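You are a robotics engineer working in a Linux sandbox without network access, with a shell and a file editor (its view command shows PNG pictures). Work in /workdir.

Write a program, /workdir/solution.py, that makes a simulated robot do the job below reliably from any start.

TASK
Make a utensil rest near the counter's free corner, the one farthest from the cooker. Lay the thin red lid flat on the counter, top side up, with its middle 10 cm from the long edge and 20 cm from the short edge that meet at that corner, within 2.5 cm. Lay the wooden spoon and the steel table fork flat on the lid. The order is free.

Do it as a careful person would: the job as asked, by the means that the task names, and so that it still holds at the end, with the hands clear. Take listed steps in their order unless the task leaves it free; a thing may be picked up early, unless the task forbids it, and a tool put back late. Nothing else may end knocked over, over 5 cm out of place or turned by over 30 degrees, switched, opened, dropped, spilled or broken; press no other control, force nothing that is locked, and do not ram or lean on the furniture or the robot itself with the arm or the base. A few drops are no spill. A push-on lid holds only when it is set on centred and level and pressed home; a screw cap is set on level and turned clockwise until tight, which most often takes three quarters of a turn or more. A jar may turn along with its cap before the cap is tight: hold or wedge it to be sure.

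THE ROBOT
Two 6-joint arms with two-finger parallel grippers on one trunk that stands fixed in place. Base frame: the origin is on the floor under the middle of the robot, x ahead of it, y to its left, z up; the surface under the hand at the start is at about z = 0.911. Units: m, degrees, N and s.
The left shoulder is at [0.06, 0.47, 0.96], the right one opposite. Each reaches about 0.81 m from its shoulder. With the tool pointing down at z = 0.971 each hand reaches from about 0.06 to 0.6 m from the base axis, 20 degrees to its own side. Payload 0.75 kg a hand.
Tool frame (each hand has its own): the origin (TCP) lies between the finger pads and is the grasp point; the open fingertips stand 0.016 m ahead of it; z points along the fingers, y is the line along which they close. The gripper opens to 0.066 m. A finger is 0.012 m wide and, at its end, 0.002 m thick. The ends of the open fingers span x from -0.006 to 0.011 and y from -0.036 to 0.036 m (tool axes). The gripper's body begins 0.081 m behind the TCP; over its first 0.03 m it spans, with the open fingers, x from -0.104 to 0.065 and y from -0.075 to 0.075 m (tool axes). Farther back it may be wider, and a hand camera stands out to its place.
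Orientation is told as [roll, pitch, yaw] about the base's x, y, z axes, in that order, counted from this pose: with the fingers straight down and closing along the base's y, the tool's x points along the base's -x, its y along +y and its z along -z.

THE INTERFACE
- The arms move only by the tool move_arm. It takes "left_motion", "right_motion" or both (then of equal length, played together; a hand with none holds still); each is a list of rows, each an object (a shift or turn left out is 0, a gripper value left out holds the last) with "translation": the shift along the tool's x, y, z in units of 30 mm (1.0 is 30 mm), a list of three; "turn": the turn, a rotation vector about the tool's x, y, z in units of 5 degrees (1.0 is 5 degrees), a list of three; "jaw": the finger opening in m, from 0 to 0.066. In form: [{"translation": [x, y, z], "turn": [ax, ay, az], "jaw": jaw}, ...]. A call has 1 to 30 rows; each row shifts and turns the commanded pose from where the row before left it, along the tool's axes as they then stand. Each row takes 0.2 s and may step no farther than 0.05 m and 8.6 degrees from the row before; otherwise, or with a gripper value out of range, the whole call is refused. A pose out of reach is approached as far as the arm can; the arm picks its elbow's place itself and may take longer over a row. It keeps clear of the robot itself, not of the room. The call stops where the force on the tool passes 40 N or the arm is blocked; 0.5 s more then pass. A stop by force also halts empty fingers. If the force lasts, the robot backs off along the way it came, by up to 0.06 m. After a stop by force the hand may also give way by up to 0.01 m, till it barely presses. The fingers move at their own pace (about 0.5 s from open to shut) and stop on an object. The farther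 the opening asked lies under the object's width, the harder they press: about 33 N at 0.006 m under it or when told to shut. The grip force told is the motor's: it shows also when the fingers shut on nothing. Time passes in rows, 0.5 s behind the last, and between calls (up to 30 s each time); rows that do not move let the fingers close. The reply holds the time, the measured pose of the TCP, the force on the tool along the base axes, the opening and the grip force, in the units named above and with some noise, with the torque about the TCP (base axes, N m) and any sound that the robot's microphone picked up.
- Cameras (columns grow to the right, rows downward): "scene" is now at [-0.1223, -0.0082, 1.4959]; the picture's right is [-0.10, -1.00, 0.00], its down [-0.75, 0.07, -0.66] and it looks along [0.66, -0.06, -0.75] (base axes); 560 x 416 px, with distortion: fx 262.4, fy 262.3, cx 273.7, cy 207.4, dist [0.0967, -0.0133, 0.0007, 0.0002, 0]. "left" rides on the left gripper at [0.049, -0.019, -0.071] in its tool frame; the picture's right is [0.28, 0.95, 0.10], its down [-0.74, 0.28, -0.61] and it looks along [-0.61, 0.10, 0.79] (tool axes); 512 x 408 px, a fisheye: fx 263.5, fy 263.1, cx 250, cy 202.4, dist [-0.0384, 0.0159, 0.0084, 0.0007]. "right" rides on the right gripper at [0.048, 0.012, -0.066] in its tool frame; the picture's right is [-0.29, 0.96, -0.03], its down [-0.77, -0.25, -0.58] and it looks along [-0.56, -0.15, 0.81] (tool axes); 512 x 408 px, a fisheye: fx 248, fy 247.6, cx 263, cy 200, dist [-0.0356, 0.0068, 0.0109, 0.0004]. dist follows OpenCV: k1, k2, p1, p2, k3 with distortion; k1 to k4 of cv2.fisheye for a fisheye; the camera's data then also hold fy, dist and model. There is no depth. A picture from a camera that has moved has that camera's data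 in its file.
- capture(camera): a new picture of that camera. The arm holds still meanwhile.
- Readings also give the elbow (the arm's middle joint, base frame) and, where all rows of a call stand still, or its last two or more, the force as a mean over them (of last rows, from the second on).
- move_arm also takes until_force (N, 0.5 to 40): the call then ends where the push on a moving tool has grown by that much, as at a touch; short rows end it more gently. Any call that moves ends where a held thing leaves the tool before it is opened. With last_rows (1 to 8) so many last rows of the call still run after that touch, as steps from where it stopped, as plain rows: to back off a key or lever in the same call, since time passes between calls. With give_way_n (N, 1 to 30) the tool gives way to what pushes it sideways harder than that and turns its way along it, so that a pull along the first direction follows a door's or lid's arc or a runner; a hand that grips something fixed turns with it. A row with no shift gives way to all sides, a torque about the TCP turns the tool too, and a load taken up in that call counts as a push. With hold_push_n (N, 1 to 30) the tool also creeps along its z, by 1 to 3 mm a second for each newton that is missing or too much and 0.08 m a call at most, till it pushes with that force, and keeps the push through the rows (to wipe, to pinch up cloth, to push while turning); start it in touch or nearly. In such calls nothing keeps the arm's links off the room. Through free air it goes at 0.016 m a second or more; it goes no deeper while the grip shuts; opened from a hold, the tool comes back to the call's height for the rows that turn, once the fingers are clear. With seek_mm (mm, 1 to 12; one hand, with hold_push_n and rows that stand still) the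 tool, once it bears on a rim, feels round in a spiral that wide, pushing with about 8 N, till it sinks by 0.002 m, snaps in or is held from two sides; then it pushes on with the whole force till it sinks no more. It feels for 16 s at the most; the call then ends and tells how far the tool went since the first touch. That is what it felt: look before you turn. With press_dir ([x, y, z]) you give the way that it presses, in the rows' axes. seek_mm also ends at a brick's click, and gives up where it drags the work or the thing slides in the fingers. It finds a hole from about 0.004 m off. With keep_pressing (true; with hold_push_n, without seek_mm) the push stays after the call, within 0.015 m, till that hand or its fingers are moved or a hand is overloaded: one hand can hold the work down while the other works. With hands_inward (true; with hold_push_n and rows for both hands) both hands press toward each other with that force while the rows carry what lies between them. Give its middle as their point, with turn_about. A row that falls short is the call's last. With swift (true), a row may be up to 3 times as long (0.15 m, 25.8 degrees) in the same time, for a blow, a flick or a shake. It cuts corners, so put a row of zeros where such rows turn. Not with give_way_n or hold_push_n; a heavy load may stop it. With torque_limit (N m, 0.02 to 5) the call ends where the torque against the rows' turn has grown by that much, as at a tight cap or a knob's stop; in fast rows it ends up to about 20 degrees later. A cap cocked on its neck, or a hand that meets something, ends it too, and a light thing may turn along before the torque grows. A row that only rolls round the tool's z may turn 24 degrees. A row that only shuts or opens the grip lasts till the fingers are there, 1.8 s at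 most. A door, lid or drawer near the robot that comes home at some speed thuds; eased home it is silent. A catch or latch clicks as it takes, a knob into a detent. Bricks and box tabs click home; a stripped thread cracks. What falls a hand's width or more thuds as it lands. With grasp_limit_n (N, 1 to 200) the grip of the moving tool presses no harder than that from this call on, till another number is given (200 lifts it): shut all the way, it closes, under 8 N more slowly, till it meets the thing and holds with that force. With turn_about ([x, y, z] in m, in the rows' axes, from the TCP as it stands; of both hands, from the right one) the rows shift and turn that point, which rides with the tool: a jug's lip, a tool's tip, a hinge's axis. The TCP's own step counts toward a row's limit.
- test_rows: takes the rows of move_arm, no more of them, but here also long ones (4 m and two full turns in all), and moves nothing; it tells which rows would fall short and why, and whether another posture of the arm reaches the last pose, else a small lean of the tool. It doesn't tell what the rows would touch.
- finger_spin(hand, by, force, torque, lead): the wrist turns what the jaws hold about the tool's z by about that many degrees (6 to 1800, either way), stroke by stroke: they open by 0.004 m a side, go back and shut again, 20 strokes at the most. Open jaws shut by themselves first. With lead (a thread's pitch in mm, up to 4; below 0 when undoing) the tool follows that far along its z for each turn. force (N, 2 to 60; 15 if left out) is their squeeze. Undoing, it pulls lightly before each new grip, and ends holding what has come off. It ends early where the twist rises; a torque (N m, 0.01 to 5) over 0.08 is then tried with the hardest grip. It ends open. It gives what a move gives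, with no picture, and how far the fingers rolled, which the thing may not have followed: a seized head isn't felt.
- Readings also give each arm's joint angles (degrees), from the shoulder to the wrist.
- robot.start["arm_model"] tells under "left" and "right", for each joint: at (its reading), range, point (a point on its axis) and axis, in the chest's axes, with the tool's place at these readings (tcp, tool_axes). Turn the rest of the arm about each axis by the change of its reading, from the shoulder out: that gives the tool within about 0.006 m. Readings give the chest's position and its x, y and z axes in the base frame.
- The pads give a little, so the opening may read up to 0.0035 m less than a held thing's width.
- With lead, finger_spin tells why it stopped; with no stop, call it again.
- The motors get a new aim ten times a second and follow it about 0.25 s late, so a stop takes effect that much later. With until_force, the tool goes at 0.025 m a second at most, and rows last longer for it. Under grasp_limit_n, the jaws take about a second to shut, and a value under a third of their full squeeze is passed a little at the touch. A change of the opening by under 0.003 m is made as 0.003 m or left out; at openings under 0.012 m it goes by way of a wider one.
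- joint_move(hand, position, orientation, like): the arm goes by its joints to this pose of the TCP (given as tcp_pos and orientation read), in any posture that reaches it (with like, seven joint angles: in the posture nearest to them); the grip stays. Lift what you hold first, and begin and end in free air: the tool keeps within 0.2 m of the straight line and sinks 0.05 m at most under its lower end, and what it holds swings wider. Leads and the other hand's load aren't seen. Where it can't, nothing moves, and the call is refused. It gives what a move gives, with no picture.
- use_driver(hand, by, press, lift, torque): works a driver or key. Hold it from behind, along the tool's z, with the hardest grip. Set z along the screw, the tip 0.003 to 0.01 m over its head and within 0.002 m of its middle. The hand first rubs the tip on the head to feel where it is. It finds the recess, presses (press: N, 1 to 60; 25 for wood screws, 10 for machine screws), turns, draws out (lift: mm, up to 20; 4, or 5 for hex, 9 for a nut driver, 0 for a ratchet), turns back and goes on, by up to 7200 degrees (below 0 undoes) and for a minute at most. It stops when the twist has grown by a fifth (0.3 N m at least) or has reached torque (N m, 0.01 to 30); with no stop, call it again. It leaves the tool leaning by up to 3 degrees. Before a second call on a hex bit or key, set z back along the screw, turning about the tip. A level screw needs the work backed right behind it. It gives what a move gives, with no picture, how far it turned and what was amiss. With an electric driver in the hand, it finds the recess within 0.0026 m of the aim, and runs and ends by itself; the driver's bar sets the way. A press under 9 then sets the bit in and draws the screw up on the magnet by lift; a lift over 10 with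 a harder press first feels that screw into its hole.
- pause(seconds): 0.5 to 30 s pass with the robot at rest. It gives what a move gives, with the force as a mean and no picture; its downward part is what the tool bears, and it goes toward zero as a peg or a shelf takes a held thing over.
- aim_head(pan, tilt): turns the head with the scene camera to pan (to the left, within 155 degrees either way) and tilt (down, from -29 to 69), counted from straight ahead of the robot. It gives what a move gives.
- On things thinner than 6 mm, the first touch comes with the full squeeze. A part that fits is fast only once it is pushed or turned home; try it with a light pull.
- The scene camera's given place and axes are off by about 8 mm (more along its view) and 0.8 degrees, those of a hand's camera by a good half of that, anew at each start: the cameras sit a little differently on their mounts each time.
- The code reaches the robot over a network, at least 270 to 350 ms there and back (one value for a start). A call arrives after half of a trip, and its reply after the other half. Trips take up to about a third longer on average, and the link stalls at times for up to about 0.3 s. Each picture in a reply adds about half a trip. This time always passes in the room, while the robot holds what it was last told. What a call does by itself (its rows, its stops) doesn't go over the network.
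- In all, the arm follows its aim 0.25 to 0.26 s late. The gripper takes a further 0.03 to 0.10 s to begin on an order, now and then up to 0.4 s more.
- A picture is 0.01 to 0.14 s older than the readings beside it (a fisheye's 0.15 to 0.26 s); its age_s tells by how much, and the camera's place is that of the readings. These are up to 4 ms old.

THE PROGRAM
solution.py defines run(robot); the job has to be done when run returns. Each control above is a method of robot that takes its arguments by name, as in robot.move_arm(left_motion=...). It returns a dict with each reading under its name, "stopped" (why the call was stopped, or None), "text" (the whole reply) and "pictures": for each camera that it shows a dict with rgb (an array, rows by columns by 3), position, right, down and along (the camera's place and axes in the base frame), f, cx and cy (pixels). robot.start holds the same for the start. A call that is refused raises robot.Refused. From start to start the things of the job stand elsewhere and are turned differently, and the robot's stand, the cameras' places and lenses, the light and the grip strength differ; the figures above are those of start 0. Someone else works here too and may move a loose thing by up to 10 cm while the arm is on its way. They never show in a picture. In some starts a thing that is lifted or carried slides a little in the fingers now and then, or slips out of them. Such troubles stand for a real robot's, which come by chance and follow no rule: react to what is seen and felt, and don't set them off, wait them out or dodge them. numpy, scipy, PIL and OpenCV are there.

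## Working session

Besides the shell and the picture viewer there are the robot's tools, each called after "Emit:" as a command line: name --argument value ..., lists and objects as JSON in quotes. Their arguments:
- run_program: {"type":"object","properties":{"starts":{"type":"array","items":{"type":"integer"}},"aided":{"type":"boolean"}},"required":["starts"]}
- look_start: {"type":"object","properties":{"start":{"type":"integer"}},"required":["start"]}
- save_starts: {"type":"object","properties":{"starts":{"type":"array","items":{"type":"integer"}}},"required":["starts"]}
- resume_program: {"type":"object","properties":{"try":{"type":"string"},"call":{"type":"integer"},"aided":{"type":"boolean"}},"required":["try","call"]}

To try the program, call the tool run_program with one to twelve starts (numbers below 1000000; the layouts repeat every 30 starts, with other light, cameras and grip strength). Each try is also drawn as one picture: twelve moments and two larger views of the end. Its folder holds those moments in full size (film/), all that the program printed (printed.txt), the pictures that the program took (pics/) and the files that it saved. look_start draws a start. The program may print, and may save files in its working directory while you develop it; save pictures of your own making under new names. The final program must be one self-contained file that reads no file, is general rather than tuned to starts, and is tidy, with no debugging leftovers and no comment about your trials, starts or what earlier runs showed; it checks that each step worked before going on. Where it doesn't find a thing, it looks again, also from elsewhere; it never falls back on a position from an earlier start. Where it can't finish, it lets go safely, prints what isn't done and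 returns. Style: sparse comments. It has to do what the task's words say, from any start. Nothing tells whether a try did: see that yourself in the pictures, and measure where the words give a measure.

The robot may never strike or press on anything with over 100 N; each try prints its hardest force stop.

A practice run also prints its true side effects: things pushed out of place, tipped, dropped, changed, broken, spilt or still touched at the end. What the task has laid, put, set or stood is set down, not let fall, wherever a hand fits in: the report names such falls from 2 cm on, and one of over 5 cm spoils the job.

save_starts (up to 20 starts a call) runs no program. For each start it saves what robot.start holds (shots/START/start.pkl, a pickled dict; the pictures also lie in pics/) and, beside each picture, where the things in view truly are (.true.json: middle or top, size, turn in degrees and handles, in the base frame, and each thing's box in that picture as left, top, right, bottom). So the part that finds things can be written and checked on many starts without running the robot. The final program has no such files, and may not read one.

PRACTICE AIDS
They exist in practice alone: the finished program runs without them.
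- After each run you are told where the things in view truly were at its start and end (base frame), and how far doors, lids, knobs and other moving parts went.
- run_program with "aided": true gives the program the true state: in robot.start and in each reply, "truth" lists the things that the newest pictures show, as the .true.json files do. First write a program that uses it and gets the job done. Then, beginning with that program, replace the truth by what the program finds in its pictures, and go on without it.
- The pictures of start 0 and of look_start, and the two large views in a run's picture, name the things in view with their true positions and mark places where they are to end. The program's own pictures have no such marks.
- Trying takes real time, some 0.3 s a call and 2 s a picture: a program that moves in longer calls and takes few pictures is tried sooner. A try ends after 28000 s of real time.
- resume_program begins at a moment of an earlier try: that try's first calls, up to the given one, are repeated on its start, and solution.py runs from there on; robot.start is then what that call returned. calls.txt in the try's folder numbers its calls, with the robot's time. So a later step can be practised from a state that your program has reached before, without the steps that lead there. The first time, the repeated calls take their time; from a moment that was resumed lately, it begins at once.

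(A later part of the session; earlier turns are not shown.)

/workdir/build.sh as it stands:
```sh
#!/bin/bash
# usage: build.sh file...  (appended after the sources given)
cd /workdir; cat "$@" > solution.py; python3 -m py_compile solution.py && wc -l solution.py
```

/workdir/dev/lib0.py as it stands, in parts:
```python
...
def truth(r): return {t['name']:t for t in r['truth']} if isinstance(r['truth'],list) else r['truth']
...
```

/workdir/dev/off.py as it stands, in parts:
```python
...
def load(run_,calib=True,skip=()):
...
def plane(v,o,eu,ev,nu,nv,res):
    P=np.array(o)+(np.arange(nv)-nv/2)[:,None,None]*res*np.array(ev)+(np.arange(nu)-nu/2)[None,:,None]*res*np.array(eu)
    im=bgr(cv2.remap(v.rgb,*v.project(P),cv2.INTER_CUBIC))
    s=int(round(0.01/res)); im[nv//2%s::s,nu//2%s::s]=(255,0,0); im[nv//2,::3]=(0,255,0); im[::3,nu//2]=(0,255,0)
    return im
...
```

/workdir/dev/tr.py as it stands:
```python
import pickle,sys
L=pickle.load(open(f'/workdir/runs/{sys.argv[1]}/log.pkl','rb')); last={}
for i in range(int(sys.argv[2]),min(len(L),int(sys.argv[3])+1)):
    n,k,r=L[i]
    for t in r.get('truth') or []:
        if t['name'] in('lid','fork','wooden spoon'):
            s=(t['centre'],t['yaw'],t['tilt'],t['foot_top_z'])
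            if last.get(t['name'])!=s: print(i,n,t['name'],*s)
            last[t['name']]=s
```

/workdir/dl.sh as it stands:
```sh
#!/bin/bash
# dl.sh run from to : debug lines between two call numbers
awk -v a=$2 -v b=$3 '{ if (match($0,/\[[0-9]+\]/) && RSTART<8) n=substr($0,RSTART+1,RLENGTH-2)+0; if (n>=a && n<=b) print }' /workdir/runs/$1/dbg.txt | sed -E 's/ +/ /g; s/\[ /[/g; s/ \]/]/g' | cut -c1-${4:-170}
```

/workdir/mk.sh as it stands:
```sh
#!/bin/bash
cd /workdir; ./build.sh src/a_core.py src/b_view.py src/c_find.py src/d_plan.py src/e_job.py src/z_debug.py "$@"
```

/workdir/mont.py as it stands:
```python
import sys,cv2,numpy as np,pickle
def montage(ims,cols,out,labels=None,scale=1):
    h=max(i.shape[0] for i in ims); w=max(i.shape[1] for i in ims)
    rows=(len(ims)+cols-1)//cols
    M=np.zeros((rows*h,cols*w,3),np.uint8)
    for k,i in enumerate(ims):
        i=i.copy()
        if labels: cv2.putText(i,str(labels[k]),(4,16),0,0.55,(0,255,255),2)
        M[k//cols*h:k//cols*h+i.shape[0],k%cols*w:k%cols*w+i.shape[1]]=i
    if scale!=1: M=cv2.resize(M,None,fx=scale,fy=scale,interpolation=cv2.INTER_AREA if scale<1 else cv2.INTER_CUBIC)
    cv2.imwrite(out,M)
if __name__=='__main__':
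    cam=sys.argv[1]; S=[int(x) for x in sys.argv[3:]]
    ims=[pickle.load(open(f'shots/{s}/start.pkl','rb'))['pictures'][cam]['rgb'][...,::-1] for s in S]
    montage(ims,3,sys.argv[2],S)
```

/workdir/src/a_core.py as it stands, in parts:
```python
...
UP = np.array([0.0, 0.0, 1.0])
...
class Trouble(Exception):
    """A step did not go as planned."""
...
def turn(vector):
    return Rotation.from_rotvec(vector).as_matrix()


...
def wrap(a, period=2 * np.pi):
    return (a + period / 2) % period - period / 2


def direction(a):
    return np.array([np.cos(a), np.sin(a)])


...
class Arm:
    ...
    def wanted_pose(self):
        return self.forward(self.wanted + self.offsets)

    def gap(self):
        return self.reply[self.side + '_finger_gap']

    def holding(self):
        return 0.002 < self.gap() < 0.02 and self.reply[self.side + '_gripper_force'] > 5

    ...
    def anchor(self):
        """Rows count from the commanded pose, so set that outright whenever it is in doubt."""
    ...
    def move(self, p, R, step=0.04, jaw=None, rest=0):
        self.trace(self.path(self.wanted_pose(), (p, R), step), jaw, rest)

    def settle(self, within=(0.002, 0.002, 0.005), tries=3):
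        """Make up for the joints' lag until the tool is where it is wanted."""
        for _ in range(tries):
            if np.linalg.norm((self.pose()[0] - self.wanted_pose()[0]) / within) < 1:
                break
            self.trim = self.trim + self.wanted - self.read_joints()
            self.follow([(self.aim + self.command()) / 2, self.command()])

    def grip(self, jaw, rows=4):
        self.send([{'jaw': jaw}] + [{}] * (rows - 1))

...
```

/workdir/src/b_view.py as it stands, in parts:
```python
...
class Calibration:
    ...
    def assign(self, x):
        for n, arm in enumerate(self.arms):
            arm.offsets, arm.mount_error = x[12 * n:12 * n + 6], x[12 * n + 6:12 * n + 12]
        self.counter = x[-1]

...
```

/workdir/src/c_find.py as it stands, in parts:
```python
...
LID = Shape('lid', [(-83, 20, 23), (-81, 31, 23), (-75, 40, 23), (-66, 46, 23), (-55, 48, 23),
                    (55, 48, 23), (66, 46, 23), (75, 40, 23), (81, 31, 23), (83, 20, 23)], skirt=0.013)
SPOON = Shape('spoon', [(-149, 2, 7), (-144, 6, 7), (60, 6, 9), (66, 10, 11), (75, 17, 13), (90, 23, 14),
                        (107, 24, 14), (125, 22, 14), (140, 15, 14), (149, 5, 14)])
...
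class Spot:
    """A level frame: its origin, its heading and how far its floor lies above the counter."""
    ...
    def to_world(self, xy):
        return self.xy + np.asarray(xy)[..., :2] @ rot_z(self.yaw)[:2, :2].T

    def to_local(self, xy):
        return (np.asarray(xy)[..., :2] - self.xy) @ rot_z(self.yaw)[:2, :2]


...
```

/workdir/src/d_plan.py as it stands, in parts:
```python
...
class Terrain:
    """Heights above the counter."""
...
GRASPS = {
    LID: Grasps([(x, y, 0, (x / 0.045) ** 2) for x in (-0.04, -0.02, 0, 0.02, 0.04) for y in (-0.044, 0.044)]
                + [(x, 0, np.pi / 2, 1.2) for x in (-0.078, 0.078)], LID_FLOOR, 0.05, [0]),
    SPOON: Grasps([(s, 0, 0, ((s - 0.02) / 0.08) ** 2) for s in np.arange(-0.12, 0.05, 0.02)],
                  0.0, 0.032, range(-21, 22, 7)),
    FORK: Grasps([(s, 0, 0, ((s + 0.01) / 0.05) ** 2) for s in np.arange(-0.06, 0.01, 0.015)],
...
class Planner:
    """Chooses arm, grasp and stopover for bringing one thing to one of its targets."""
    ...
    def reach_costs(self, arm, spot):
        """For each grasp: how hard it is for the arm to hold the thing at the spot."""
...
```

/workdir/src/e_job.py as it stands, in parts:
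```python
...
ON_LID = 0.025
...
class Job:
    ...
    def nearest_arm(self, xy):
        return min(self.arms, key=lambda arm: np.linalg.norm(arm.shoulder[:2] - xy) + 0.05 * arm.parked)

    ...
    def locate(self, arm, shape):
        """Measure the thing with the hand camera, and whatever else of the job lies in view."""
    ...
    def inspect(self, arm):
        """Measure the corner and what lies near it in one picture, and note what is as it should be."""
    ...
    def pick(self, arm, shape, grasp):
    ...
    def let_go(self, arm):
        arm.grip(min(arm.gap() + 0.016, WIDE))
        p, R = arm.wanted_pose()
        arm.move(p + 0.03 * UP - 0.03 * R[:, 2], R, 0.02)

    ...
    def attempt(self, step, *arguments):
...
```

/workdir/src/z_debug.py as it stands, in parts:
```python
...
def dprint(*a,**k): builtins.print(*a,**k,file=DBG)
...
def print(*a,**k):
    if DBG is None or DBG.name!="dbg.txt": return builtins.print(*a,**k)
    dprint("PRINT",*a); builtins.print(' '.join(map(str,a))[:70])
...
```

```bash
cd /workdir && ./dl.sh 017_start64 85 95 200; python3 dev/tr.py 017_start64 85 100; for r in 68 69 87; do echo; python3 dev/tr.py 017_start$r 0 300 | grep spoon | tail -4; grep "done" runs/017_start$r/dbg.txt | tail -1; done;  python3 dev/tr.py 017_start61 0 300 | grep spoon | tail -2; grep "done" runs/017_start61/dbg.txt | tail -1
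```

```text
 [85] find lid half 0.12 (0.380,0.135,92° l0.0 s0.68) seen 1.00 size 1.02 next [0.17, 0.12] err [-0. -5.] 0° tilt 0 z [0.919, 0.936]
 [85] find fork half 0.12 (0.410,0.136,-90° l0.0 s0.67) seen 1.00 size 0.88 next [0.29, 0.22] err [7. 13.] -2° tilt 2 z [0.931, 0.958]
 [85] find fork half 0.12 (0.390,0.137,-89° l0.025 s0.61) seen 1.00 size 0.88 next [0.15, 0.13] err [6. -7.] -1° tilt 2 z [0.931, 0.958]
 done ['lid', 'fork'] lid at [0.1984 0.1048] fork [2. -9.] 179°
 plan spoon [] cost 1.61 right ([0.045, 0.0], [-0.59, 0.0, -0.81]) -> (0.360,0.122,-88° l0.025 s0.00) GOAL 0.0s
[85] == locate right spoon
[86] trace t=212 right [0.506 -0.0441 1.0496] err [-2.2 0.1 -3.4] [-0.6 0.4 0.2] F [-18.6, -17.3, -7.5] gap 0.0661 slack 15
 [87] find spoon half 0.14 (0.598,0.008,-120° l0.0 s0.71) seen 0.93 size 1.04 next [0.36, 0.2] err [1. -7.] -0° tilt 0 z [0.909, 0.925]
 [87] find spoon half 0.14 (0.578,0.004,-121° l0.025 s0.72) seen 0.93 size 0.89 next [0.2, 0.2] err [15. -23.] -1° tilt 0 z [0.909, 0.925]
 plan spoon [] cost 1.66 right ([0.045, 0.0], [-0.59, 0.0, -0.81]) -> (0.360,0.122,-88° l0.025 s0.00) GOAL 0.0s
[87] == pick right spoon 
[88] trace t=217 right [0.5742 -0.0298 0.9919] err [-1.5 0.5 1.9] [-0.2 -0.1 0.2] F [-26.0, -18.6, -6.7] gap 0.0661 slack -1
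 [89] track spoon half 0.02 (0.600,0.008,-120° l0.0 s0.70) seen 1.00 size 1.04 next [] err [0. -5.] -0° tilt 0 z [0.909, 0.925]
[90] trace t=219 right [0.5773 -0.0299 0.9518] err [-0.8 0.6 2.9] [-0.3 -0.2 -0.2] F [24.2, 18.5, 3.2] gap 0.0319 slack 9
[91] trace t=221 right [0.5778 -0.0309 0.9326] err [-0.3 -0.4 0.7] [-0.2 -0.1 -0.] F [21.6, 17.9, 2.7] gap 0.0319 slack 12
[92] press t=223 right [0.5792 -0.0304 0.9302] err [1.1 0.2 -1.7] [1.1 -1.1 -0.3] F [21.1, 15.5, 9.2] gap 0.0322 slack 15
[93] grip t=225 right [0.58 -0.0306 0.9291] err [0.8 0. -0.5] [0.1 -0.3 -0.1] F [23.7, 17.8, 9.8] gap 0.0 slack 16
 TROUBLE in pick the fingers missed the spoon
 cal left [-0. 0.2 -0.7 0. 2.4 2.1] [3.7 2.6 -2.1] [0.1 0.3 0.1] cal right [-0.9 -0.8 1. 3.4 0.6 0.8] [3.7 -0.4 -2.9] [-0.4 -0.3 0.1] z 0.9122 pairs 38 n 1582 med 0.59 in 0.97
[93] == let_go right
[94] grip t=227 right [0.5814 -0.0318 0.9293] err [2.2 -1.2 -0.4] [-0.1 -0.5 -0.3] F [22.6, 15.7, 7.2] gap 0.016 slack 15
[95] trace t=229 right [0.5691 -0.0458 0.9964] err [-0.8 0.5 12.9] [-0.4 0.5 0.5] F [9.7, 7.9, -4.0] gap 0.016 slack 12
 TROUBLE in advance the fingers missed the spoon
PRINT the fingers missed the spoon
[95] == advance spoon
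 plan spoon [] cost 1.96 right ([0.045, 0.0], [-0.59, 0.0, -0.81]) -> (0.360,0.122,-88° l0.025 s0.00) GOAL 0.0s
[95] == inspect right
85 capture lid [0.385, 0.135, 0.928] -88.0 0 [0.919, 0.936]
85 capture wooden spoon [0.605, 0.006, 0.917] -120.0 0 [0.909, 0.925]
85 capture fork [0.396, 0.143, 0.945] -88.0 2 [0.931, 0.958]
90 move_arm wooden spoon [0.597, 0.076, 0.917] -120.0 0 [0.909, 0.925]
91 move_arm wooden spoon [0.6, 0.074, 0.918] -120.0 27 [0.899, 0.937]
92 move_arm wooden spoon [0.603, 0.075, 0.92] -120.0 39 [0.896, 0.944]
93 move_arm wooden spoon [0.614, 0.068, 0.923] -116.0 54 [0.893, 0.952]
94 move_arm wooden spoon [0.609, 0.071, 0.923] -117.0 54 [0.893, 0.952]
95 move_arm wooden spoon [0.598, 0.073, 0.917] -118.0 0 [0.909, 0.925]

102 move_arm wooden spoon [0.394, 0.036, 0.94] -89.0 4 [0.925, 0.955]
103 move_arm wooden spoon [0.396, 0.035, 0.939] -89.0 4 [0.929, 0.95]
104 move_arm wooden spoon [0.398, 0.038, 0.958] -88.0 11 [0.922, 0.995]
105 move_arm wooden spoon [0.397, 0.036, 0.938] -88.0 10 [0.924, 0.951]
  done ['spoon', 'lid', 'fork'] lid at [0.1973 0.1032] fork [ -2. -10.] 177° spoon [-24.  19.] -179°

174 move_arm wooden spoon [0.403, 0.233, 0.958] -88.0 35 [0.931, 0.984]
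175 move_arm wooden spoon [0.402, 0.232, 0.947] -87.0 37 [0.924, 0.971]
176 move_arm wooden spoon [0.4, 0.232, 0.946] -87.0 9 [0.934, 0.958]
177 move_arm wooden spoon [0.4, 0.232, 0.946] -87.0 13 [0.932, 0.959]
  done ['lid', 'spoon'] lid at [0.1999 0.0896] spoon [-10.  22.] -177°

93 move_arm wooden spoon [0.369, 0.251, 0.976] -95.0 2 [0.964, 0.988]
95 move_arm wooden spoon [0.371, 0.251, 0.957] -95.0 2 [0.945, 0.969]
96 move_arm wooden spoon [0.372, 0.251, 0.946] -95.0 3 [0.937, 0.956]
97 move_arm wooden spoon [0.37, 0.251, 0.946] -95.0 10 [0.934, 0.958]
  done ['spoon', 'lid', 'fork'] lid at [0.1973 0.0955] fork [ 3. -9.] 2° spoon [-12.  22.] -180°
87 move_arm wooden spoon [0.391, 0.218, 0.939] -86.0 2 [0.93, 0.948]
88 move_arm wooden spoon [0.391, 0.218, 0.939] -86.0 0 [0.931, 0.947]
  done ['spoon', 'lid', 'fork'] lid at [0.2003 0.1017] fork [ 0. 13.] -180° spoon [ -9. -22.] 180°
```

```bash
cd /workdir && ./dl.sh 017_start87 84 102 190; python3 dev/tr.py 017_start87 80 110; python3 - <<'EOF'
import pickle
L=pickle.load(open('/workdir/runs/017_start87/log.pkl','rb'))
for t in L[99][2].get('truth') or L[98][2].get('truth'): print(t)
print([ (i,l[0]) for i,l in enumerate(L) if l[0]=='capture'])
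print(L[97][2]['pictures'].keys())
EOF
```

```text
 [84] find spoon half 0.14 (0.486,0.097,-13° l0.0 s0.86) seen 1.00 size 1.01 next [0.4, 0.16] err [1. 6.] 1° tilt 0 z [0.912, 0.927]
 [84] find spoon half 0.14 (0.478,0.096,-14° l0.025 s0.88) seen 1.00 size 0.90 next [0.15, 0.14] err [-7. 3.] 0° tilt 0 z [0.912, 0.927]
 plan spoon [] cost 0.28 left ([-0.001, 0.0], [0.1, 0.0, -0.99]) -> (0.371,0.257,-95° l0.025 s0.00) GOAL 0.0s
[84] == pick left spoon 
[85] trace t=205 left [0.4852 0.097 0.9724] err [-0.3 -0.3 1.1] [-0.1 -0. 0.2] F [-21.7, 18.9, -7.3] gap 0.066 slack 12
 [86] track spoon half 0.02 (0.485,0.097,-13° l0.0 s0.60) seen 0.75 size 1.01 next [] err [-0. 6.] 1° tilt 0 z [0.912, 0.927]
[87] trace t=207 left [0.4844 0.098 0.9502] err [-0.1 0.5 -1.2] [0.2 0.1 -0.1] F [24.2, -21.8, 3.8] gap 0.0321 slack 18
[88] trace t=208 left [0.4839 0.0981 0.9331] err [-0.6 0.6 -1.3] [0. -0. -0.1] F [21.4, -20.0, 3.4] gap 0.0318 slack 22
[89] press t=211 left [0.4838 0.0979 0.9331] err [-0.7 0.4 -1.3] [-0.7 -0.8 -0.] F [14.8, -13.9, 10.5] gap 0.0321 slack 24
[90] grip t=213 left [0.4856 0.1003 0.933] err [1.8 2.3 0.1] [0.2 -0.1 0.1] F [-0.4, 1.3, 1.4] gap 0.0102 slack 24
[91] trace t=215 left [0.4859 0.0999 0.9787] err [2.1 2. 27.9] [-0.3 -0.4 0.5] F [-2.8, 3.2, -7.5] gap 0.0102 slack 15
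 cal left [0.3 0. -0.6 1.1 0.8 0.8] [1.5 2.2 -1.9] [-0.2 0. 0.] cal right [0.7 -0.2 -0.3 0.2 -2.4 -2.4] [-2.5 0.5 -1.8] [-0.2 -0.3 -0.1] z 0.9148 pairs 38 n 1333 med 0.5 in 0.99
[91] == place left spoon 
[92] anchor t=216 left [0.4861 0.0992 0.9561] err [2.2 1.2 5.2] [-0.2 -0.3 0.3] F [21.3, -19.4, 4.2] gap 0.0102 slack 19
[93] trace t=220 left [0.3715 0.258 0.9896] err [-0. 0.4 -0.4] [0. -0.1 0.2] F [13.3, -9.2, 1.4] gap 0.0102 slack 40
 [94] track lid half 0.02 (0.396,0.263,84° l0.0 s0.45) seen 0.51 size 1.02 next [] err [-1. 3.] -1° tilt 0 z [0.922, 0.938]
[95] trace t=223 left [0.3741 0.2577 0.9699] err [0.1 0.3 1.5] [0.1 -0.2 0.2] F [0.5, -0.2, 6.5] gap 0.0102 slack 38
[96] trace t=224 left [0.3746 0.2578 0.9589] err [0.5 0.4 2.6] [0.1 -0.2 0.] F [0.5, -1.2, 8.2] gap 0.0102 slack 37
[96] == let_go left
[97] grip t=227 left [0.3745 0.2576 0.959] err [0.4 0.2 2.6] [-0. -0.2 0.] F [-1.6, 0.2, -1.3] gap 0.0261 slack 37
[98] trace t=228 left [0.3747 0.2604 1.0156] err [0.3 -0.2 -0.6] [-0.2 -0. -0.1] F [2.2, -2.2, -8.6] gap 0.0261 slack 45
[98] == inspect left
[99] trace t=232 left [0.3601 0.345 1.1381] err [0.6 0.1 2.] [0. -0.1 0.] F [1.2, -0.8, -7.8] gap 0.066 slack 21
 corner (0.317,0.472,-95° l0.0 s0.57)
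 [100] find lid half 0.12 (0.393,0.267,85° l0.0 s0.63) seen 0.89 size 1.02 next [0.24, 0.22] err [-5. -0.] 0° tilt 0 z [0.922, 0.938]
 [100] find fork half 0.12 (0.411,0.263,87° l0.0 s0.80) seen 1.00 size 0.99 next [0.14, 0.13] err [7. -9.] 2° tilt 2 z [0.934, 0.959]
 [100] find fork half 0.12 (0.402,0.269,87° l0.025 s0.79) seen 1.00 size 0.91 next [0.13, 0.12] err [12. 1.] 2° tilt 2 z [0.934, 0.959]
 [100] find spoon half 0.12 (0.377,0.250,-95° l0.0 s0.84) seen 1.00 size 1.11 next [0.42, 0.2] err [1. 7.] 0° tilt 10 z [0.934, 0.958]
 [100] find spoon half 0.12 (0.371,0.257,-95° l0.025 s0.84) seen 1.00 size 1.01 next [0.42, 0.2] err [-6. 0.] 0° tilt 10 z [0.934, 0.958]
 done ['spoon', 'lid', 'fork'] lid at [0.1973 0.0955] fork [3. -9.] 2° spoon [-12. 22.] -180°
[101] trace t=236 left [0.3602 0.3452 1.1381] err [0.7 0.3 2.1] [-0.1 -0.1 0.1] F [7.6, -3.7, 0.0] gap 0.066 slack 21
[102] trace t=241 left [0.05 0.849 1.1417] err [1. -0.8 1.7] [0.3 0.2 -0.] F [1.1, -15.6, -11.2] gap 0.066 slack 18
PRINT The spoon and the fork lie on the lid near the corner.
PRINT calls 103 t 241
80 move_arm lid [0.393, 0.262, 0.93] -95.0 0 [0.922, 0.938]
80 move_arm wooden spoon [0.484, 0.091, 0.92] -14.0 0 [0.912, 0.927]
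80 move_arm fork [0.402, 0.257, 0.946] 85.0 2 [0.934, 0.959]
90 move_arm wooden spoon [0.486, 0.094, 0.92] -14.0 2 [0.911, 0.928]
91 move_arm wooden spoon [0.487, 0.093, 0.965] -14.0 2 [0.955, 0.975]
92 joint_move wooden spoon [0.487, 0.092, 0.943] -14.0 2 [0.933, 0.952]
93 move_arm wooden spoon [0.369, 0.251, 0.976] -95.0 2 [0.964, 0.988]
95 move_arm wooden spoon [0.371, 0.251, 0.957] -95.0 2 [0.945, 0.969]
96 move_arm lid [0.393, 0.262, 0.93] -95.0 0 [0.922, 0.939]
96 move_arm wooden spoon [0.372, 0.251, 0.946] -95.0 3 [0.937, 0.956]
97 move_arm lid [0.393, 0.262, 0.93] -95.0 0 [0.922, 0.938]
97 move_arm wooden spoon [0.37, 0.251, 0.946] -95.0 10 [0.934, 0.958]
{'name': 'lid', 'centre': [0.393, 0.262, 0.93], 'size': [0.17, 0.098, 0.017], 'yaw': -95.0, 'tilt': 0, 'foot_top_z': [0.922, 0.938]}
{'name': 'laminate counter', 'top': [0.627, -0.365, 0.912], 'size': [1.56, 0.74], 'yaw': -96.0}
{'name': 'wooden spoon', 'centre': [0.37, 0.251, 0.946], 'size': [0.299, 0.048, 0.016], 'yaw': -95.0, 'tilt': 10, 'foot_top_z': [0.934, 0.958], 'handles': [[0.376, 0.31, 0.945]]}
{'name': 'fork', 'centre': [0.402, 0.257, 0.946], 'size': [0.194, 0.025, 0.02], 'yaw': 85.0, 'tilt': 2, 'foot_top_z': [0.934, 0.959], 'handles': [[0.4, 0.23, 0.944]]}
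[(8, 'capture'), (11, 'capture'), (13, 'capture'), (15, 'capture'), (17, 'capture'), (22, 'capture'), (24, 'capture'), (26, 'capture'), (28, 'capture'), (30, 'capture'), (32, 'capture'), (34, 'capture'), (47, 'capture'), (49, 'capture'), (51, 'capture'), (66, 'capture'), (68, 'capture'), (76, 'capture'), (82, 'capture'), (84, 'capture'), (86, 'capture'), (94, 'capture'), (100, 'capture')]
dict_keys([])
```

View /workdir/runs/017_start87/film.png

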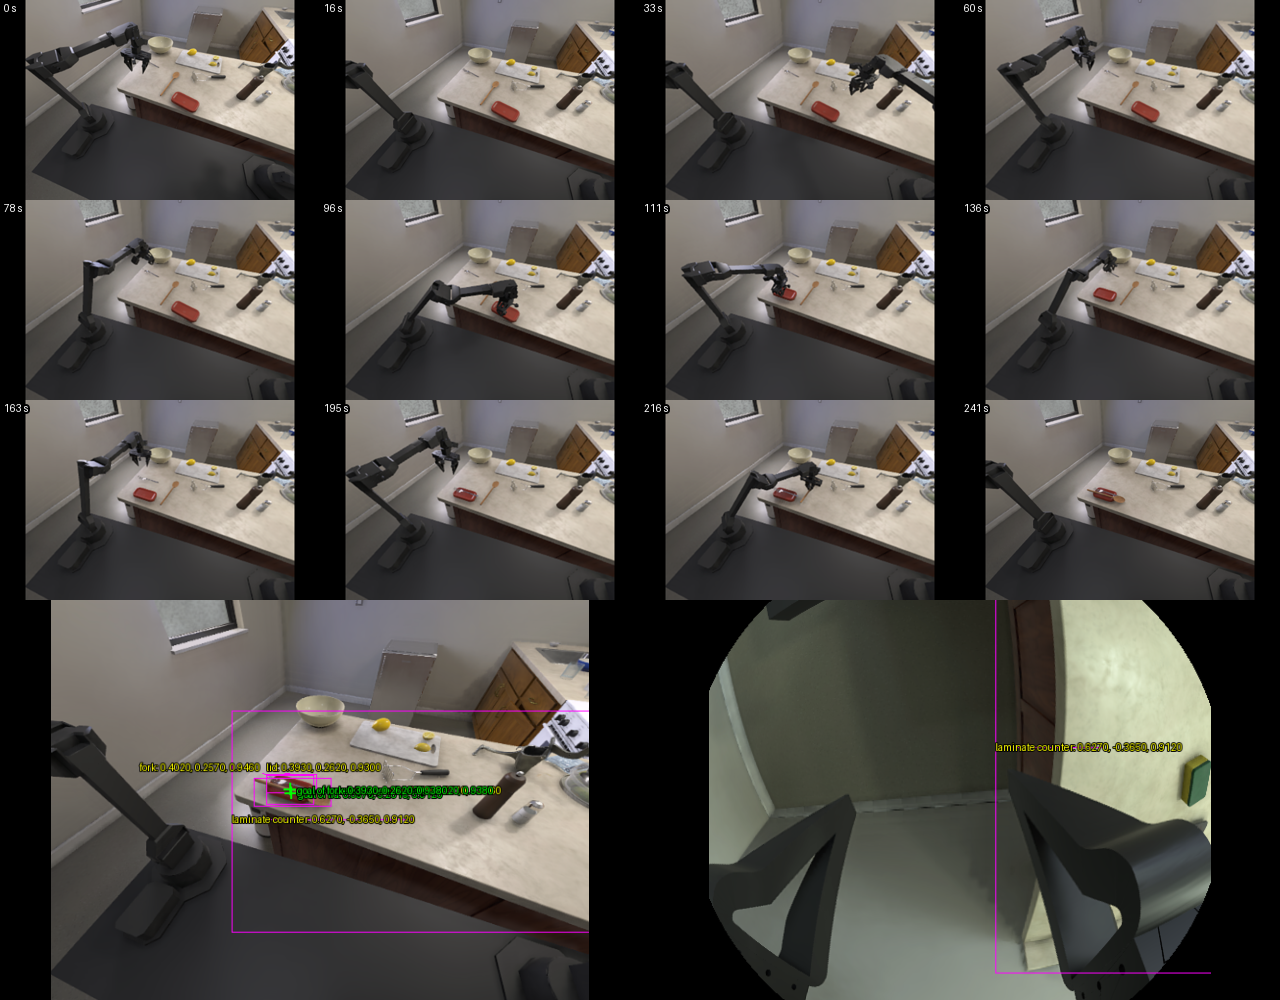

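```bash
cd /workdir && cat > dev/v3.py <<'EOF'
exec(open('/workdir/dev/off.py').read())
# last hand picture of each run, rectified round the lid
ims=[];lab=[]
for run_ in sys.argv[1:]:
    arms,cal,V=load(run_,False); L=pickle.load(open(f'/workdir/runs/{run_}/log.pkl','rb'))
    v=[v for v in V if v.arm][-1]; cal.assign(L[v.i][1]['cal']); t=v.truth['lid']; s=v.truth['wooden spoon']; y=np.radians(t['yaw'])
    if abs(wrap(y-np.radians(s['yaw'])))>1.6: y+=np.pi
    ims.append(plane(v,[*t['centre'][:2],t['foot_top_z'][1]],np.r_[direction(y),0],np.r_[direction(y-np.pi/2),0],640,260,0.00055))
    lab.append(f"{run_} tilt {s['tilt']} {np.round(Spot(t['centre'],y).to_local(s['centre'])*1000)} dz {1000*(s['centre'][2]-t['centre'][2]):.0f} lid {t['size'][:2]}")
montage(ims,2,'/workdir/v/a.png',lab)
EOF
python3 dev/v3.py 014_start0 014_start14 014_start73 017_start61 017_start68 017_start69 017_start87; ls runs | cut -c1-3 | uniq -c | tr '\n' ' '; ls dev
```

```text
      1 004       1 005       1 006       1 007       1 008       3 009       2 010       2 011      12 012      12 013       3 014       6 015       3 016       6 017 a_core_old.py
an1.py
ba.py
ba2.py
ba_009_start0.pkl
ba_009_start11.pkl
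ba_009_start8.pkl
cache.pkl
camlib.py
e1.py
e2.py
e3.py
e4.py
e5.py
e6.py
e7.py
e8.py
e9.py
e_job_old.py
ed.py
f1.py
f2.py
f3.py
f4.py
fitm.py
fr.npy
fr.pkl
fr.py
g1.py
g2.py
g3.py
g4.py
g5.py
g6.py
g7.py
lag.pkl
lib0.py
lib1.py
mk.py
off.py
poses.pkl
reach.py
t1.py
t10.py
t2.py
t3.py
t4.py
t5.py
t6.py
t7.py
t8.py
t9.py
t_cal.py
tr.py
v1.py
v2.py
v3.py
```

View /workdir/v/a.png

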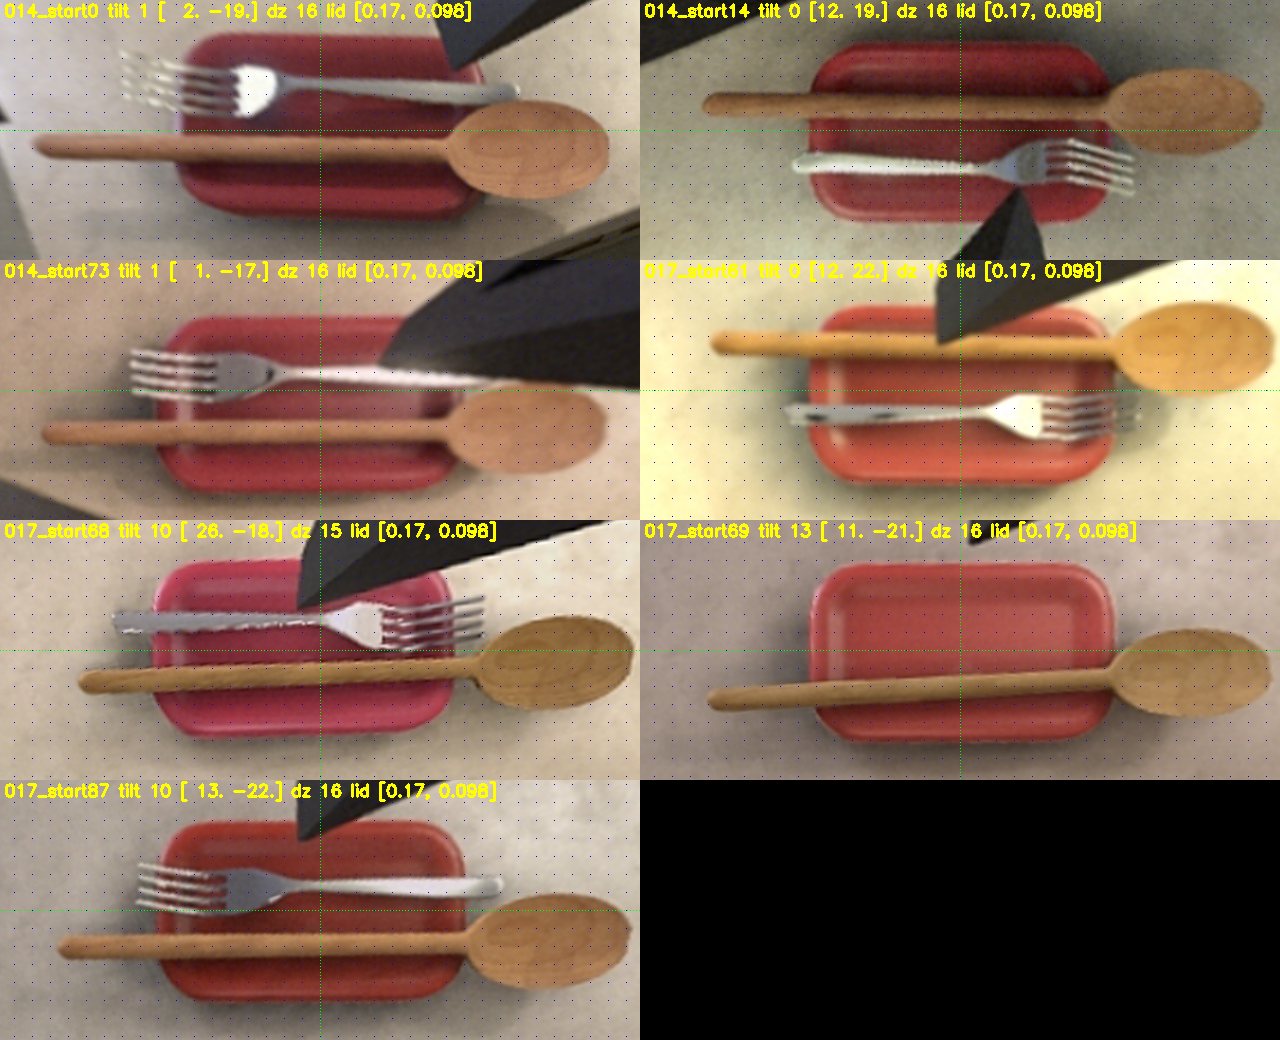

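```bash
cd /workdir && ls -la dev/e*.py; ls runs | grep "^00[4-9]\|^01[01]"; for r in $(ls runs | grep "^00[4-8]\|^01[01]"); do echo $r; python3 dev/tr.py $r 0 1000 2>/dev/null | grep -c spoon; done; cat dev/e9.py | head -40
```

```text
-rw-r--r-- 1 agent agent  1297 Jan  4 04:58 dev/e1.py
-rw-r--r-- 1 agent agent  1495 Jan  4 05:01 dev/e2.py
-rw-r--r-- 1 agent agent  1650 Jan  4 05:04 dev/e3.py
-rw-r--r-- 1 agent agent  1331 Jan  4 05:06 dev/e4.py
-rw-r--r-- 1 agent agent  1898 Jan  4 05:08 dev/e5.py
-rw-r--r-- 1 agent agent   647 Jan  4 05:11 dev/e6.py
-rw-r--r-- 1 agent agent  3190 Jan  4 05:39 dev/e7.py
-rw-r--r-- 1 agent agent  1660 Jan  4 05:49 dev/e8.py
-rw-r--r-- 1 agent agent   955 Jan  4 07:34 dev/e9.py
-rw-r--r-- 1 agent agent 11575 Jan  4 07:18 dev/e_job_old.py
-rw-r--r-- 1 agent agent   401 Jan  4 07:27 dev/ed.py
004_start0
005_start0
006_start0
007_start0
008_start0
009_start0
009_start11
009_start8
010_start14
010_start24
011_start14
011_start24
004_start0
1
005_start0
1
006_start0
1
007_start0
1
008_start0
1
010_start14
1
010_start24
1
011_start14
2
011_start24
13

def main(robot):
    arms=[Arm(robot,s) for s in('left','right')]; rng=np.random.default_rng(1)
    def jm(a,p,R):
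        a.reply=robot.joint_move(hand=a.side,position=p.tolist(),orientation=Rotation.from_matrix(R@DOWNWARD).as_euler('xyz',degrees=True).tolist(),like=a.reply[a.side+'_joint angles'])
        a.aim=a.wanted=a.inverse(p,R); show(a,'joint_move'); dprint(a.reply['text'].split('head pan')[1])
    for a in arms:
        jm(a,a.read_pose()[0]+0.02*UP,DOWNWARD); a.park()
    for a in arms:
        for n in range(22):
            r=rng.uniform(0.33,0.66); lean=max(0,(r-0.48)*220)+rng.uniform(0,5)
            pose=a.from_polar([a.sign*rng.uniform(1.2,1.9),r,rng.uniform(1.0,1.03),0,-np.radians(lean),rng.uniform(-1,1)])
            a.move(*pose,step=0.025,rest=1)
            if n%3==0: a.move(pose[0]-0.02*UP,pose[1],0.015)
            if n%6==0: a.move(*pose,0.008)
            if n%11==10: jm(a,pose[0]+0.01*UP,pose[1])
        a.park()
```

```bash
cd /workdir && cat > dev/e10.py <<'EOF'

def main(robot):
    job=Job(robot)
    for s in (LID,SPOON): job.attempt(job.search,s)
    for _ in range(4):
        if LID not in job.done: job.attempt(job.advance,LID)
    for _ in range(4):
        if SPOON not in job.done: job.attempt(job.advance,SPOON)
    rng=np.random.default_rng(int(abs(robot.start['left_tcp_pos'][0])*1e4)); arm=job.nearest_arm(job.spots[LID].xy); G=GRASPS[SPOON]
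    T=lambda n='wooden spoon': robot.truth[n]
    out=[]; held=False
    job.inspect(arm)
    for trial in range(70):
        try:
            if not held:
                job.locate(arm,SPOON); job.inspect(arm)
                pl=Planner(SPOON,Terrain(),job.counter,job.corner)
                g=np.where(G.level,G.costs+pl.reach_costs(arm,job.spots[SPOON]),np.inf).argmin()
                job.pick(arm,SPOON,g); held=True; arm.anchor()
            lid=job.spots[LID]; fr=Spot(lid.xy,lid.yaw+np.pi*(abs(wrap(job.spots[SPOON].yaw-lid.yaw))>1.6))
            def pose(al,ac,yaw,roll,up):
                t=Spot(fr.to_world([al,ac]),fr.yaw+np.radians(yaw),ON_LID+up); p,R=G.pose(t,job.counter,g)
                c=np.r_[t.xy,job.counter+t.lift+0.007]; M=turn(np.r_[direction(t.yaw),0]*np.radians(roll))
                return c+M@(p-c),M@R
            al,ac,yaw,roll=rng.uniform(-0.035,0.025),rng.uniform(-0.024,0.024),rng.uniform(-3,3),rng.uniform(-9,9)
            arm.move(*pose(0,0,0,18,0.025),rest=1); a=T()['tilt']
            arm.move(*pose(0,0,0,-18,0.025),rest=1); b=T()['tilt']
            own=(a-b)/2
            if abs(own)>16 or a+b>42: dprint('LOST',a,b); own=np.sign(a-b)*(a+b)/2
            if abs(own)>30: break
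            arm.move(*pose(al,ac,yaw,roll-own,0.012),0.01); arm.settle()
            arm.move(*pose(al,ac,yaw,roll-own,0.0+0.0002*abs(roll-own)),0.005); before=T()
            arm.grip(arm.gap()+0.012,8); after=T(); l=T('lid')
            arm.grip(0.0); again=T()
            out.append(dict(cmd=(al,ac,yaw,roll,own),before=before,after=after,lid=l,again=again,gap=arm.gap()))
            if not arm.holding(): raise Trouble('missed')
            p,R=arm.wanted_pose(); arm.move(p+0.02*UP,R,0.01)
        except Trouble as t:
            dprint('TR',t); held=False; job.let_go(arm)
        pickle.dump(out,open('trials.pkl','wb'))
EOF
./mk.sh dev/e10.py
```

```text
1392 solution.py
```

Emit:
run_program --starts '[74,79,84,87]' --aided true

```text
start 74: the program ran to its end; ended at 298 s after 140 calls; force stops 0; side effects: wooden spoon is still touched; wooden spoon doesn't lie flat; picture: runs/018_start74/film.png
truly, at the start (base frame, m): lid middle [0.378, 0.073, 0.93], turned -91.0 degrees; laminate counter top [0.647, -0.14, 0.911], turned -95.0 degrees; wooden spoon middle [0.513, 0.134, 0.919], turned 93.0 degrees; fork middle [0.655, 0.347, 0.922], turned -3.0 degrees; pepper mill head middle [0.498, -0.258, 1.054], turned to 0.0 degrees (shut 0.0, open 360.0); pepper mill middle [0.498, -0.258, 0.971], turned -84.0 degrees; salt shaker middle [0.588, -0.354, 0.955], turned -127.0 degrees; peeled avocado half middle [0.673, -0.568, 0.931]
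truly, at the end (base frame, m): lid middle [0.418, 0.481, 0.93], turned -98.0 degrees; laminate counter top [0.647, -0.14, 0.911], turned -95.0 degrees; wooden spoon middle [0.406, 0.483, 0.966], turned 86.0 degrees; fork middle [0.655, 0.347, 0.922], turned -3.0 degrees
truly, parts that move: pepper mill head turns from 0 (shut) to 360 (open) degrees: 0 at the start, 0 to 0 on the way, 0 at the end
the left arm stopped: stopped in row 5 (left hand): the held thing lef
calls 141 t 298

start 79: the program ran to its end; ended at 186 s after 84 calls; force stops 0; side effects: wooden spoon is still touched; wooden spoon doesn't lie flat; picture: runs/018_start79/film.png
truly, at the start (base frame, m): lid middle [0.371, -0.705, 0.934], turned -37.0 degrees; laminate counter top [0.662, -0.921, 0.915], turned -88.0 degrees; wooden spoon middle [0.583, -0.523, 0.923], turned -138.0 degrees; fork middle [0.616, -0.281, 0.927], turned -10.0 degrees
truly, at the end (base frame, m): lid middle [0.338, -0.332, 0.934], turned -90.0 degrees; laminate counter top [0.662, -0.921, 0.915], turned -88.0 degrees; wooden spoon middle [0.353, -0.329, 0.969], turned -88.0 degrees; fork middle [0.616, -0.281, 0.927], turned -10.0 degrees
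truly, parts that move: pepper mill head turns from 0 (shut) to 360 (open) degrees: 0 at the start, 0 to 0 on the way, 0 at the end; cutlery cupboard drawer slides from 0 (shut) to 380 (open) mm: 59.6 at the start, 59.6 to 59.6 on the way, 59.6 at the end
calls 85 t 186

start 84: the program ran to its end; ended at 265 s after 128 calls; force stops 0; side effects: wooden spoon is still touched; wooden spoon doesn't lie flat; picture: runs/018_start84/film.png
truly, at the start (base frame, m): lid middle [0.41, 0.187, 0.936], turned -100.0 degrees; laminate counter top [0.684, 0.049, 0.917], turned -95.0 degrees; wooden spoon middle [0.453, 0.341, 0.925], turned 161.0 degrees; fork middle [0.69, 0.542, 0.928], turned -23.0 degrees; sponge middle [0.576, -0.624, 0.934]; pepper mill head middle [0.573, -0.172, 1.06], turned to 0.0 degrees (shut 0.0, open 360.0); pepper mill middle [0.573, -0.172, 0.977], turned -123.0 degrees
truly, at the end (base frame, m): lid middle [0.425, 0.664, 0.936], turned -98.0 degrees; laminate counter top [0.684, 0.049, 0.917], turned -95.0 degrees; wooden spoon middle [0.441, 0.665, 0.971], turned 82.0 degrees; fork middle [0.69, 0.542, 0.928], turned -23.0 degrees
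truly, parts that move: pepper mill head turns from 0 (shut) to 360 (open) degrees: 0 at the start, 0 to 0 on the way, 0 at the end
calls 129 t 265

start 87: the program ran to its end; ended at 400 s after 141 calls; force stops 0; side effects: wooden spoon doesn't lie flat; picture: runs/018_start87/film.png
truly, at the start (base frame, m): lid middle [0.331, -0.036, 0.93], turned -109.0 degrees; laminate counter top [0.627, -0.365, 0.912], turned -96.0 degrees; wooden spoon middle [0.484, 0.091, 0.92], turned -14.0 degrees; fork middle [0.688, 0.318, 0.922], turned 70.0 degrees; pepper mill head middle [0.499, -0.388, 1.055], turned to 0.0 degrees (shut 0.0, open 360.0); pepper mill middle [0.499, -0.388, 0.971], turned -119.0 degrees; salt shaker middle [0.502, -0.488, 0.956], turned -70.0 degrees
truly, at the end (base frame, m): lid middle [0.396, 0.263, 0.93], turned -95.0 degrees; laminate counter top [0.627, -0.365, 0.912], turned -96.0 degrees; wooden spoon middle [0.424, 0.245, 0.945], turned -94.0 degrees; fork middle [0.688, 0.318, 0.922], turned 70.0 degrees
truly, parts that move: pepper mill head turns from 0 (shut) to 360 (open) degrees: 0 at the start, 0 to 0 on the way, 0 at the end; citrus press lever turns from 143 (shut) to 0 (open) degrees: -0 at the start, -0 to -0 on the way, -0 at the end
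the spoon is not where it was
the spoon was not found
the spoon was not found
CRASH KeyError(<<run_path>.Shape object at 0x7fe511190cd0>)
```

```bash
cd /workdir && cat > dev/a10.py <<'EOF'
exec(open('/workdir/dev/off.py').read())
for f in sorted(glob.glob(f'/workdir/runs/{sys.argv[1]}_*/trials.pkl')):
    print(f)
    for o in pickle.load(open(f,'rb')):
        l,s=o['lid'],o['after']; y=np.radians(l['yaw']); fl=abs(wrap(y-np.radians(s['yaw'])))>1.6
        print(np.round(Spot(l['centre'],y+np.pi*fl).to_local(s['centre'])*1000),int(fl),'roll %.0f own %.0f'%o['cmd'][3:],'tilt',o['before']['tilt'],'->',s['tilt'],'regrip',o['again']['tilt'],o['gap'],'dz',round(1000*(o['before']['centre'][2]-l['centre'][2])),round(1000*(s['centre'][2]-l['centre'][2])),s['foot_top_z'])
EOF
python3 dev/a10.py 018; for r in 74 79 84 87; do echo; python3 dev/tr.py 018_start$r 0 300 | grep spoon | awk '{print $1,$9}' | tr '\n' ','; done; grep -n "find spoon\|TROUBLE\|done\|==" runs/018_start87/dbg.txt | sed -E 's/ +/ /g' | sed -n 18,50p | cut -c1-170
```

```text
/workdir/runs/018_start74/trials.pkl
[ -2. -22.] 1 roll 5 own 20 tilt 4 -> 15 regrip 15 0.0099 dz 18 16 [0.931, 0.96]
[16.  9.] 1 roll 1 own 1 tilt 0 -> 2 regrip 2 0.0099 dz 16 16 [0.937, 0.954]
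[-14. -20.] 1 roll 8 own -4 tilt 7 -> 13 regrip 14 0.0102 dz 19 15 [0.932, 0.959]
[ -3. -29.] 1 roll 1 own -22 tilt 8 -> 2 regrip 1 0.0102 dz 16 15 [0.936, 0.955]
[-32.  15.] 1 roll 7 own -12 tilt 7 -> 1 regrip 0 0.0102 dz 22 15 [0.937, 0.954]
[0. 7.] 1 roll 4 own -18 tilt 4 -> 13 regrip 13 0.0102 dz 16 16 [0.932, 0.959]
/workdir/runs/018_start79/trials.pkl
[-24.  13.] 0 roll -1 own -12 tilt 3 -> 14 regrip 15 0.0102 dz 15 15 [0.935, 0.963]
[-3.  6.] 0 roll 0 own -25 tilt 1 -> 14 regrip 14 0.0102 dz 18 16 [0.936, 0.963]
/workdir/runs/018_start84/trials.pkl
[-31.  -9.] 1 roll 7 own 16 tilt 7 -> 1 regrip 1 0.0102 dz 15 15 [0.943, 0.96]
[ 21. -40.] 1 roll 5 own 10 tilt 4 -> 15 regrip 16 0.0101 dz 13 11 [0.934, 0.964]
[-18. -30.] 1 roll -1 own 22 tilt 1 -> 20 regrip 17 0.0101 dz 16 15 [0.935, 0.968]
[15. -5.] 1 roll -7 own 4 tilt 13 -> 14 regrip 14 0.0099 dz 16 16 [0.938, 0.965]
[ 21. -27.] 1 roll 7 own -4 tilt 7 -> 16 regrip 14 0.0099 dz 15 12 [0.935, 0.966]
[-8. -7.] 1 roll -5 own 0 tilt 10 -> 14 regrip 12 0.0098 dz 15 15 [0.937, 0.965]
[23.  4.] 1 roll -7 own -6 tilt 7 -> 23 regrip 22 0.0101 dz 15 15 [0.933, 0.969]
[ 4. -2.] 1 roll 3 own -20 tilt 3 -> 13 regrip 13 0.0102 dz 20 16 [0.938, 0.965]

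0 0,43 0,56 1,57 2,58 1,59 3,61 3,62 4,63 10,77 16,78 20,79 20,80 19,81 38,82 3,83 4,84 4,85 15,86 15,87 15,88 19,89 17,90 0,91 0,92 2,94 2,95 14,96 21,97 7,98 7,99 13,100 14,101 14,102 8,103 35,104 8,105 8,106 2,107 1,108 3,109 9,121 10,122 13,123 13,124 14,125 5,126 30,127 7,128 7,129 1,130 0,131 1,132 1,133 36,134 4,135 4,136 13,137 13,138 13,139 18,140 53,
0 0,44 2,45 1,46 1,47 2,49 2,50 3,51 0,65 5,66 11,67 11,68 10,69 6,70 29,71 3,72 3,73 14,74 15,75 15,76 7,77 43,78 0,79 1,80 14,81 14,82 14,83 22,84 57,
0 0,45 4,46 5,47 5,48 4,50 4,51 4,52 6,53 9,54 9,67 14,68 16,69 16,70 15,71 34,72 2,73 7,74 7,75 1,76 1,77 1,78 28,79 8,80 4,81 4,82 15,83 16,84 17,85 40,86 4,87 1,88 1,89 20,90 17,91 17,92 23,93 15,94 9,95 13,96 14,97 14,98 14,99 14,100 21,101 7,102 7,103 16,104 14,105 14,106 21,107 20,108 9,109 10,110 14,111 12,112 12,113 11,114 24,115 7,116 7,117 23,118 22,119 21,120 3,121 37,122 3,123 3,124 13,125 13,126 13,127 17,128 53,
0 0,42 1,43 2,44 1,45 2,47 2,48 2,49 54,50 63,60: [36] find spoon half 0.14 (0.484,0.094,-14° l0.0 s0.85) seen 1.00 size 1.01 next [0.4, 0.2] err [-0. 3.] 0° tilt 0 z [0.912, 0.927]
61: [36] find spoon half 0.14 (0.478,0.091,-14° l0.025 s0.86) seen 1.00 size 0.90 next [0.2, 0.2] err [-6. -1.] 0° tilt 0 z [0.912, 0.927]
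63:[36] == pick left spoon 
72:[43] == place left spoon 
78:[48] == let_go left
81:[50] == inspect left
85: [52] find spoon half 0.12 (0.433,0.238,87° l0.0 s0.42) seen 0.94 size 1.10 next [0.39, 0.22] err [ 6. 10.] -179° tilt 63 z [0.919, 0.971]
86: [52] find spoon half 0.12 (0.423,0.251,-94° l0.025 s0.41) seen 0.94 size 0.99 next [0.41, 0.4] err [-6. -2.] 0° tilt 63 z [0.919, 0.971]
87: done ['lid'] lid at [0.1972 0.0992] spoon [-13. -21.] -180°
88:[52] == advance spoon
90:[52] == locate left spoon
92: [54] find spoon half 0.14 (0.431,0.249,-93° l0.0 s0.45) seen 1.00 size 1.12 next [0.42, 0.42] err [-5. 7.] 1° tilt 63 z [0.919, 0.971]
93: [54] find spoon half 0.14 (0.423,0.254,-93° l0.025 s0.45) seen 1.00 size 0.98 next [0.42, 0.2] err [-9. -1.] 1° tilt 63 z [0.919, 0.971]
95: [56] find spoon half 0.14 (0.429,0.252,-93° l0.0 s0.48) seen 0.89 size 1.12 next [0.47, 0.43] err [-7. 4.] 1° tilt 63 z [0.919, 0.971]
96: [56] find spoon half 0.14 (0.421,0.217,-94° l0.025 s0.48) seen 0.78 size 1.10 next [0.43, 0.2] err [28. -1.] 0° tilt 63 z [0.919, 0.971]
97: TROUBLE in locate the spoon is not where it was
98: TROUBLE in advance the spoon is not where it was
100:[56] == advance spoon
101:[56] == search spoon
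102:[56] == survey
106: [60] find spoon half (0.28, 0.46) (0.467,0.273,-94° l0.0 s0.40) seen 1.00 size 0.91 next [0.38, 0.27] err [-31. 41.] -0° tilt 63 z [0.919, 0.971]
107: [60] find spoon half (0.28, 0.46) (0.442,0.259,-94° l0.025 s0.39) seen 1.00 size 0.89 next [0.37, 0.3] err [-15. 17.] -0° tilt 63 z [0.919, 0.971]
109: [60] find spoon half (0.28, 0.46) (0.467,0.273,-94° l0.0 s0.40) seen 1.00 size 0.91 next [0.38, 0.27] err [-31. 41.] -0° tilt 63 z [0.919, 0.971]
112: [63] find spoon half 0.16 (0.426,0.254,-93° l0.0 s0.48) seen 1.00 size 1.11 next [0.48, 0.43] err [-9. 2.] 1° tilt 63 z [0.919, 0.971]
113: [63] find spoon half 0.16 (0.424,0.253,-93° l0.025 s0.48) seen 1.00 size 0.99 next [0.46, 0.43] err [-8. -1.] 1° tilt 63 z [0.919, 0.971]
117:[66] == calibrate right 
124: [78] find spoon half 0.16 (0.504,-0.290,-75° l0.0 s0.23) seen 0.18 size 0.88 next [0.2, 0.2] err [528. 117.] 19° tilt 63 z [0.919, 0.971]
130: [85] find spoon half 0.16 (0.430,0.243,-93° l0.0 s0.46) seen 1.00 size 1.12 next [0.42, 0.39] err [2. 6.] 1° tilt 63 z [0.919, 0.971]
131: [85] find spoon half 0.16 (0.429,0.330,87° l0.025 s0.42) seen 1.00 size 1.02 next [0.42, 0.36] err [-85. -1.] -179° tilt 63 z [0.919, 0.971]
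133: [87] find spoon half 0.16 (0.487,0.216,-132° l0.0 s0.21) seen 0.30 size 1.09 next [0.2, 0.2] err [24. 65.] -38° tilt 63 z [0.919, 0.971]
135: [89] find spoon half 0.16 (0.432,0.270,-93° l0.0 s0.47) seen 1.00 size 1.12 next [0.43, 0.2] err [-26. 6.] 1° tilt 63 z [0.919, 0.971]
136: [89] find spoon half 0.16 (0.425,0.255,-93° l0.025 s0.47) seen 1.00 size 1.01 next [0.43, 0.2] err [-10. -0.] 1° tilt 63 z [0.919, 0.971]
142: [96] find spoon half 0.16 (0.237,-0.221,92° l0.0 s0.21) seen 0.25 size 0.88 next [0.2, 0.2] err [ 478. -154.] -174° tilt 63 z [0.919, 0.971]
```

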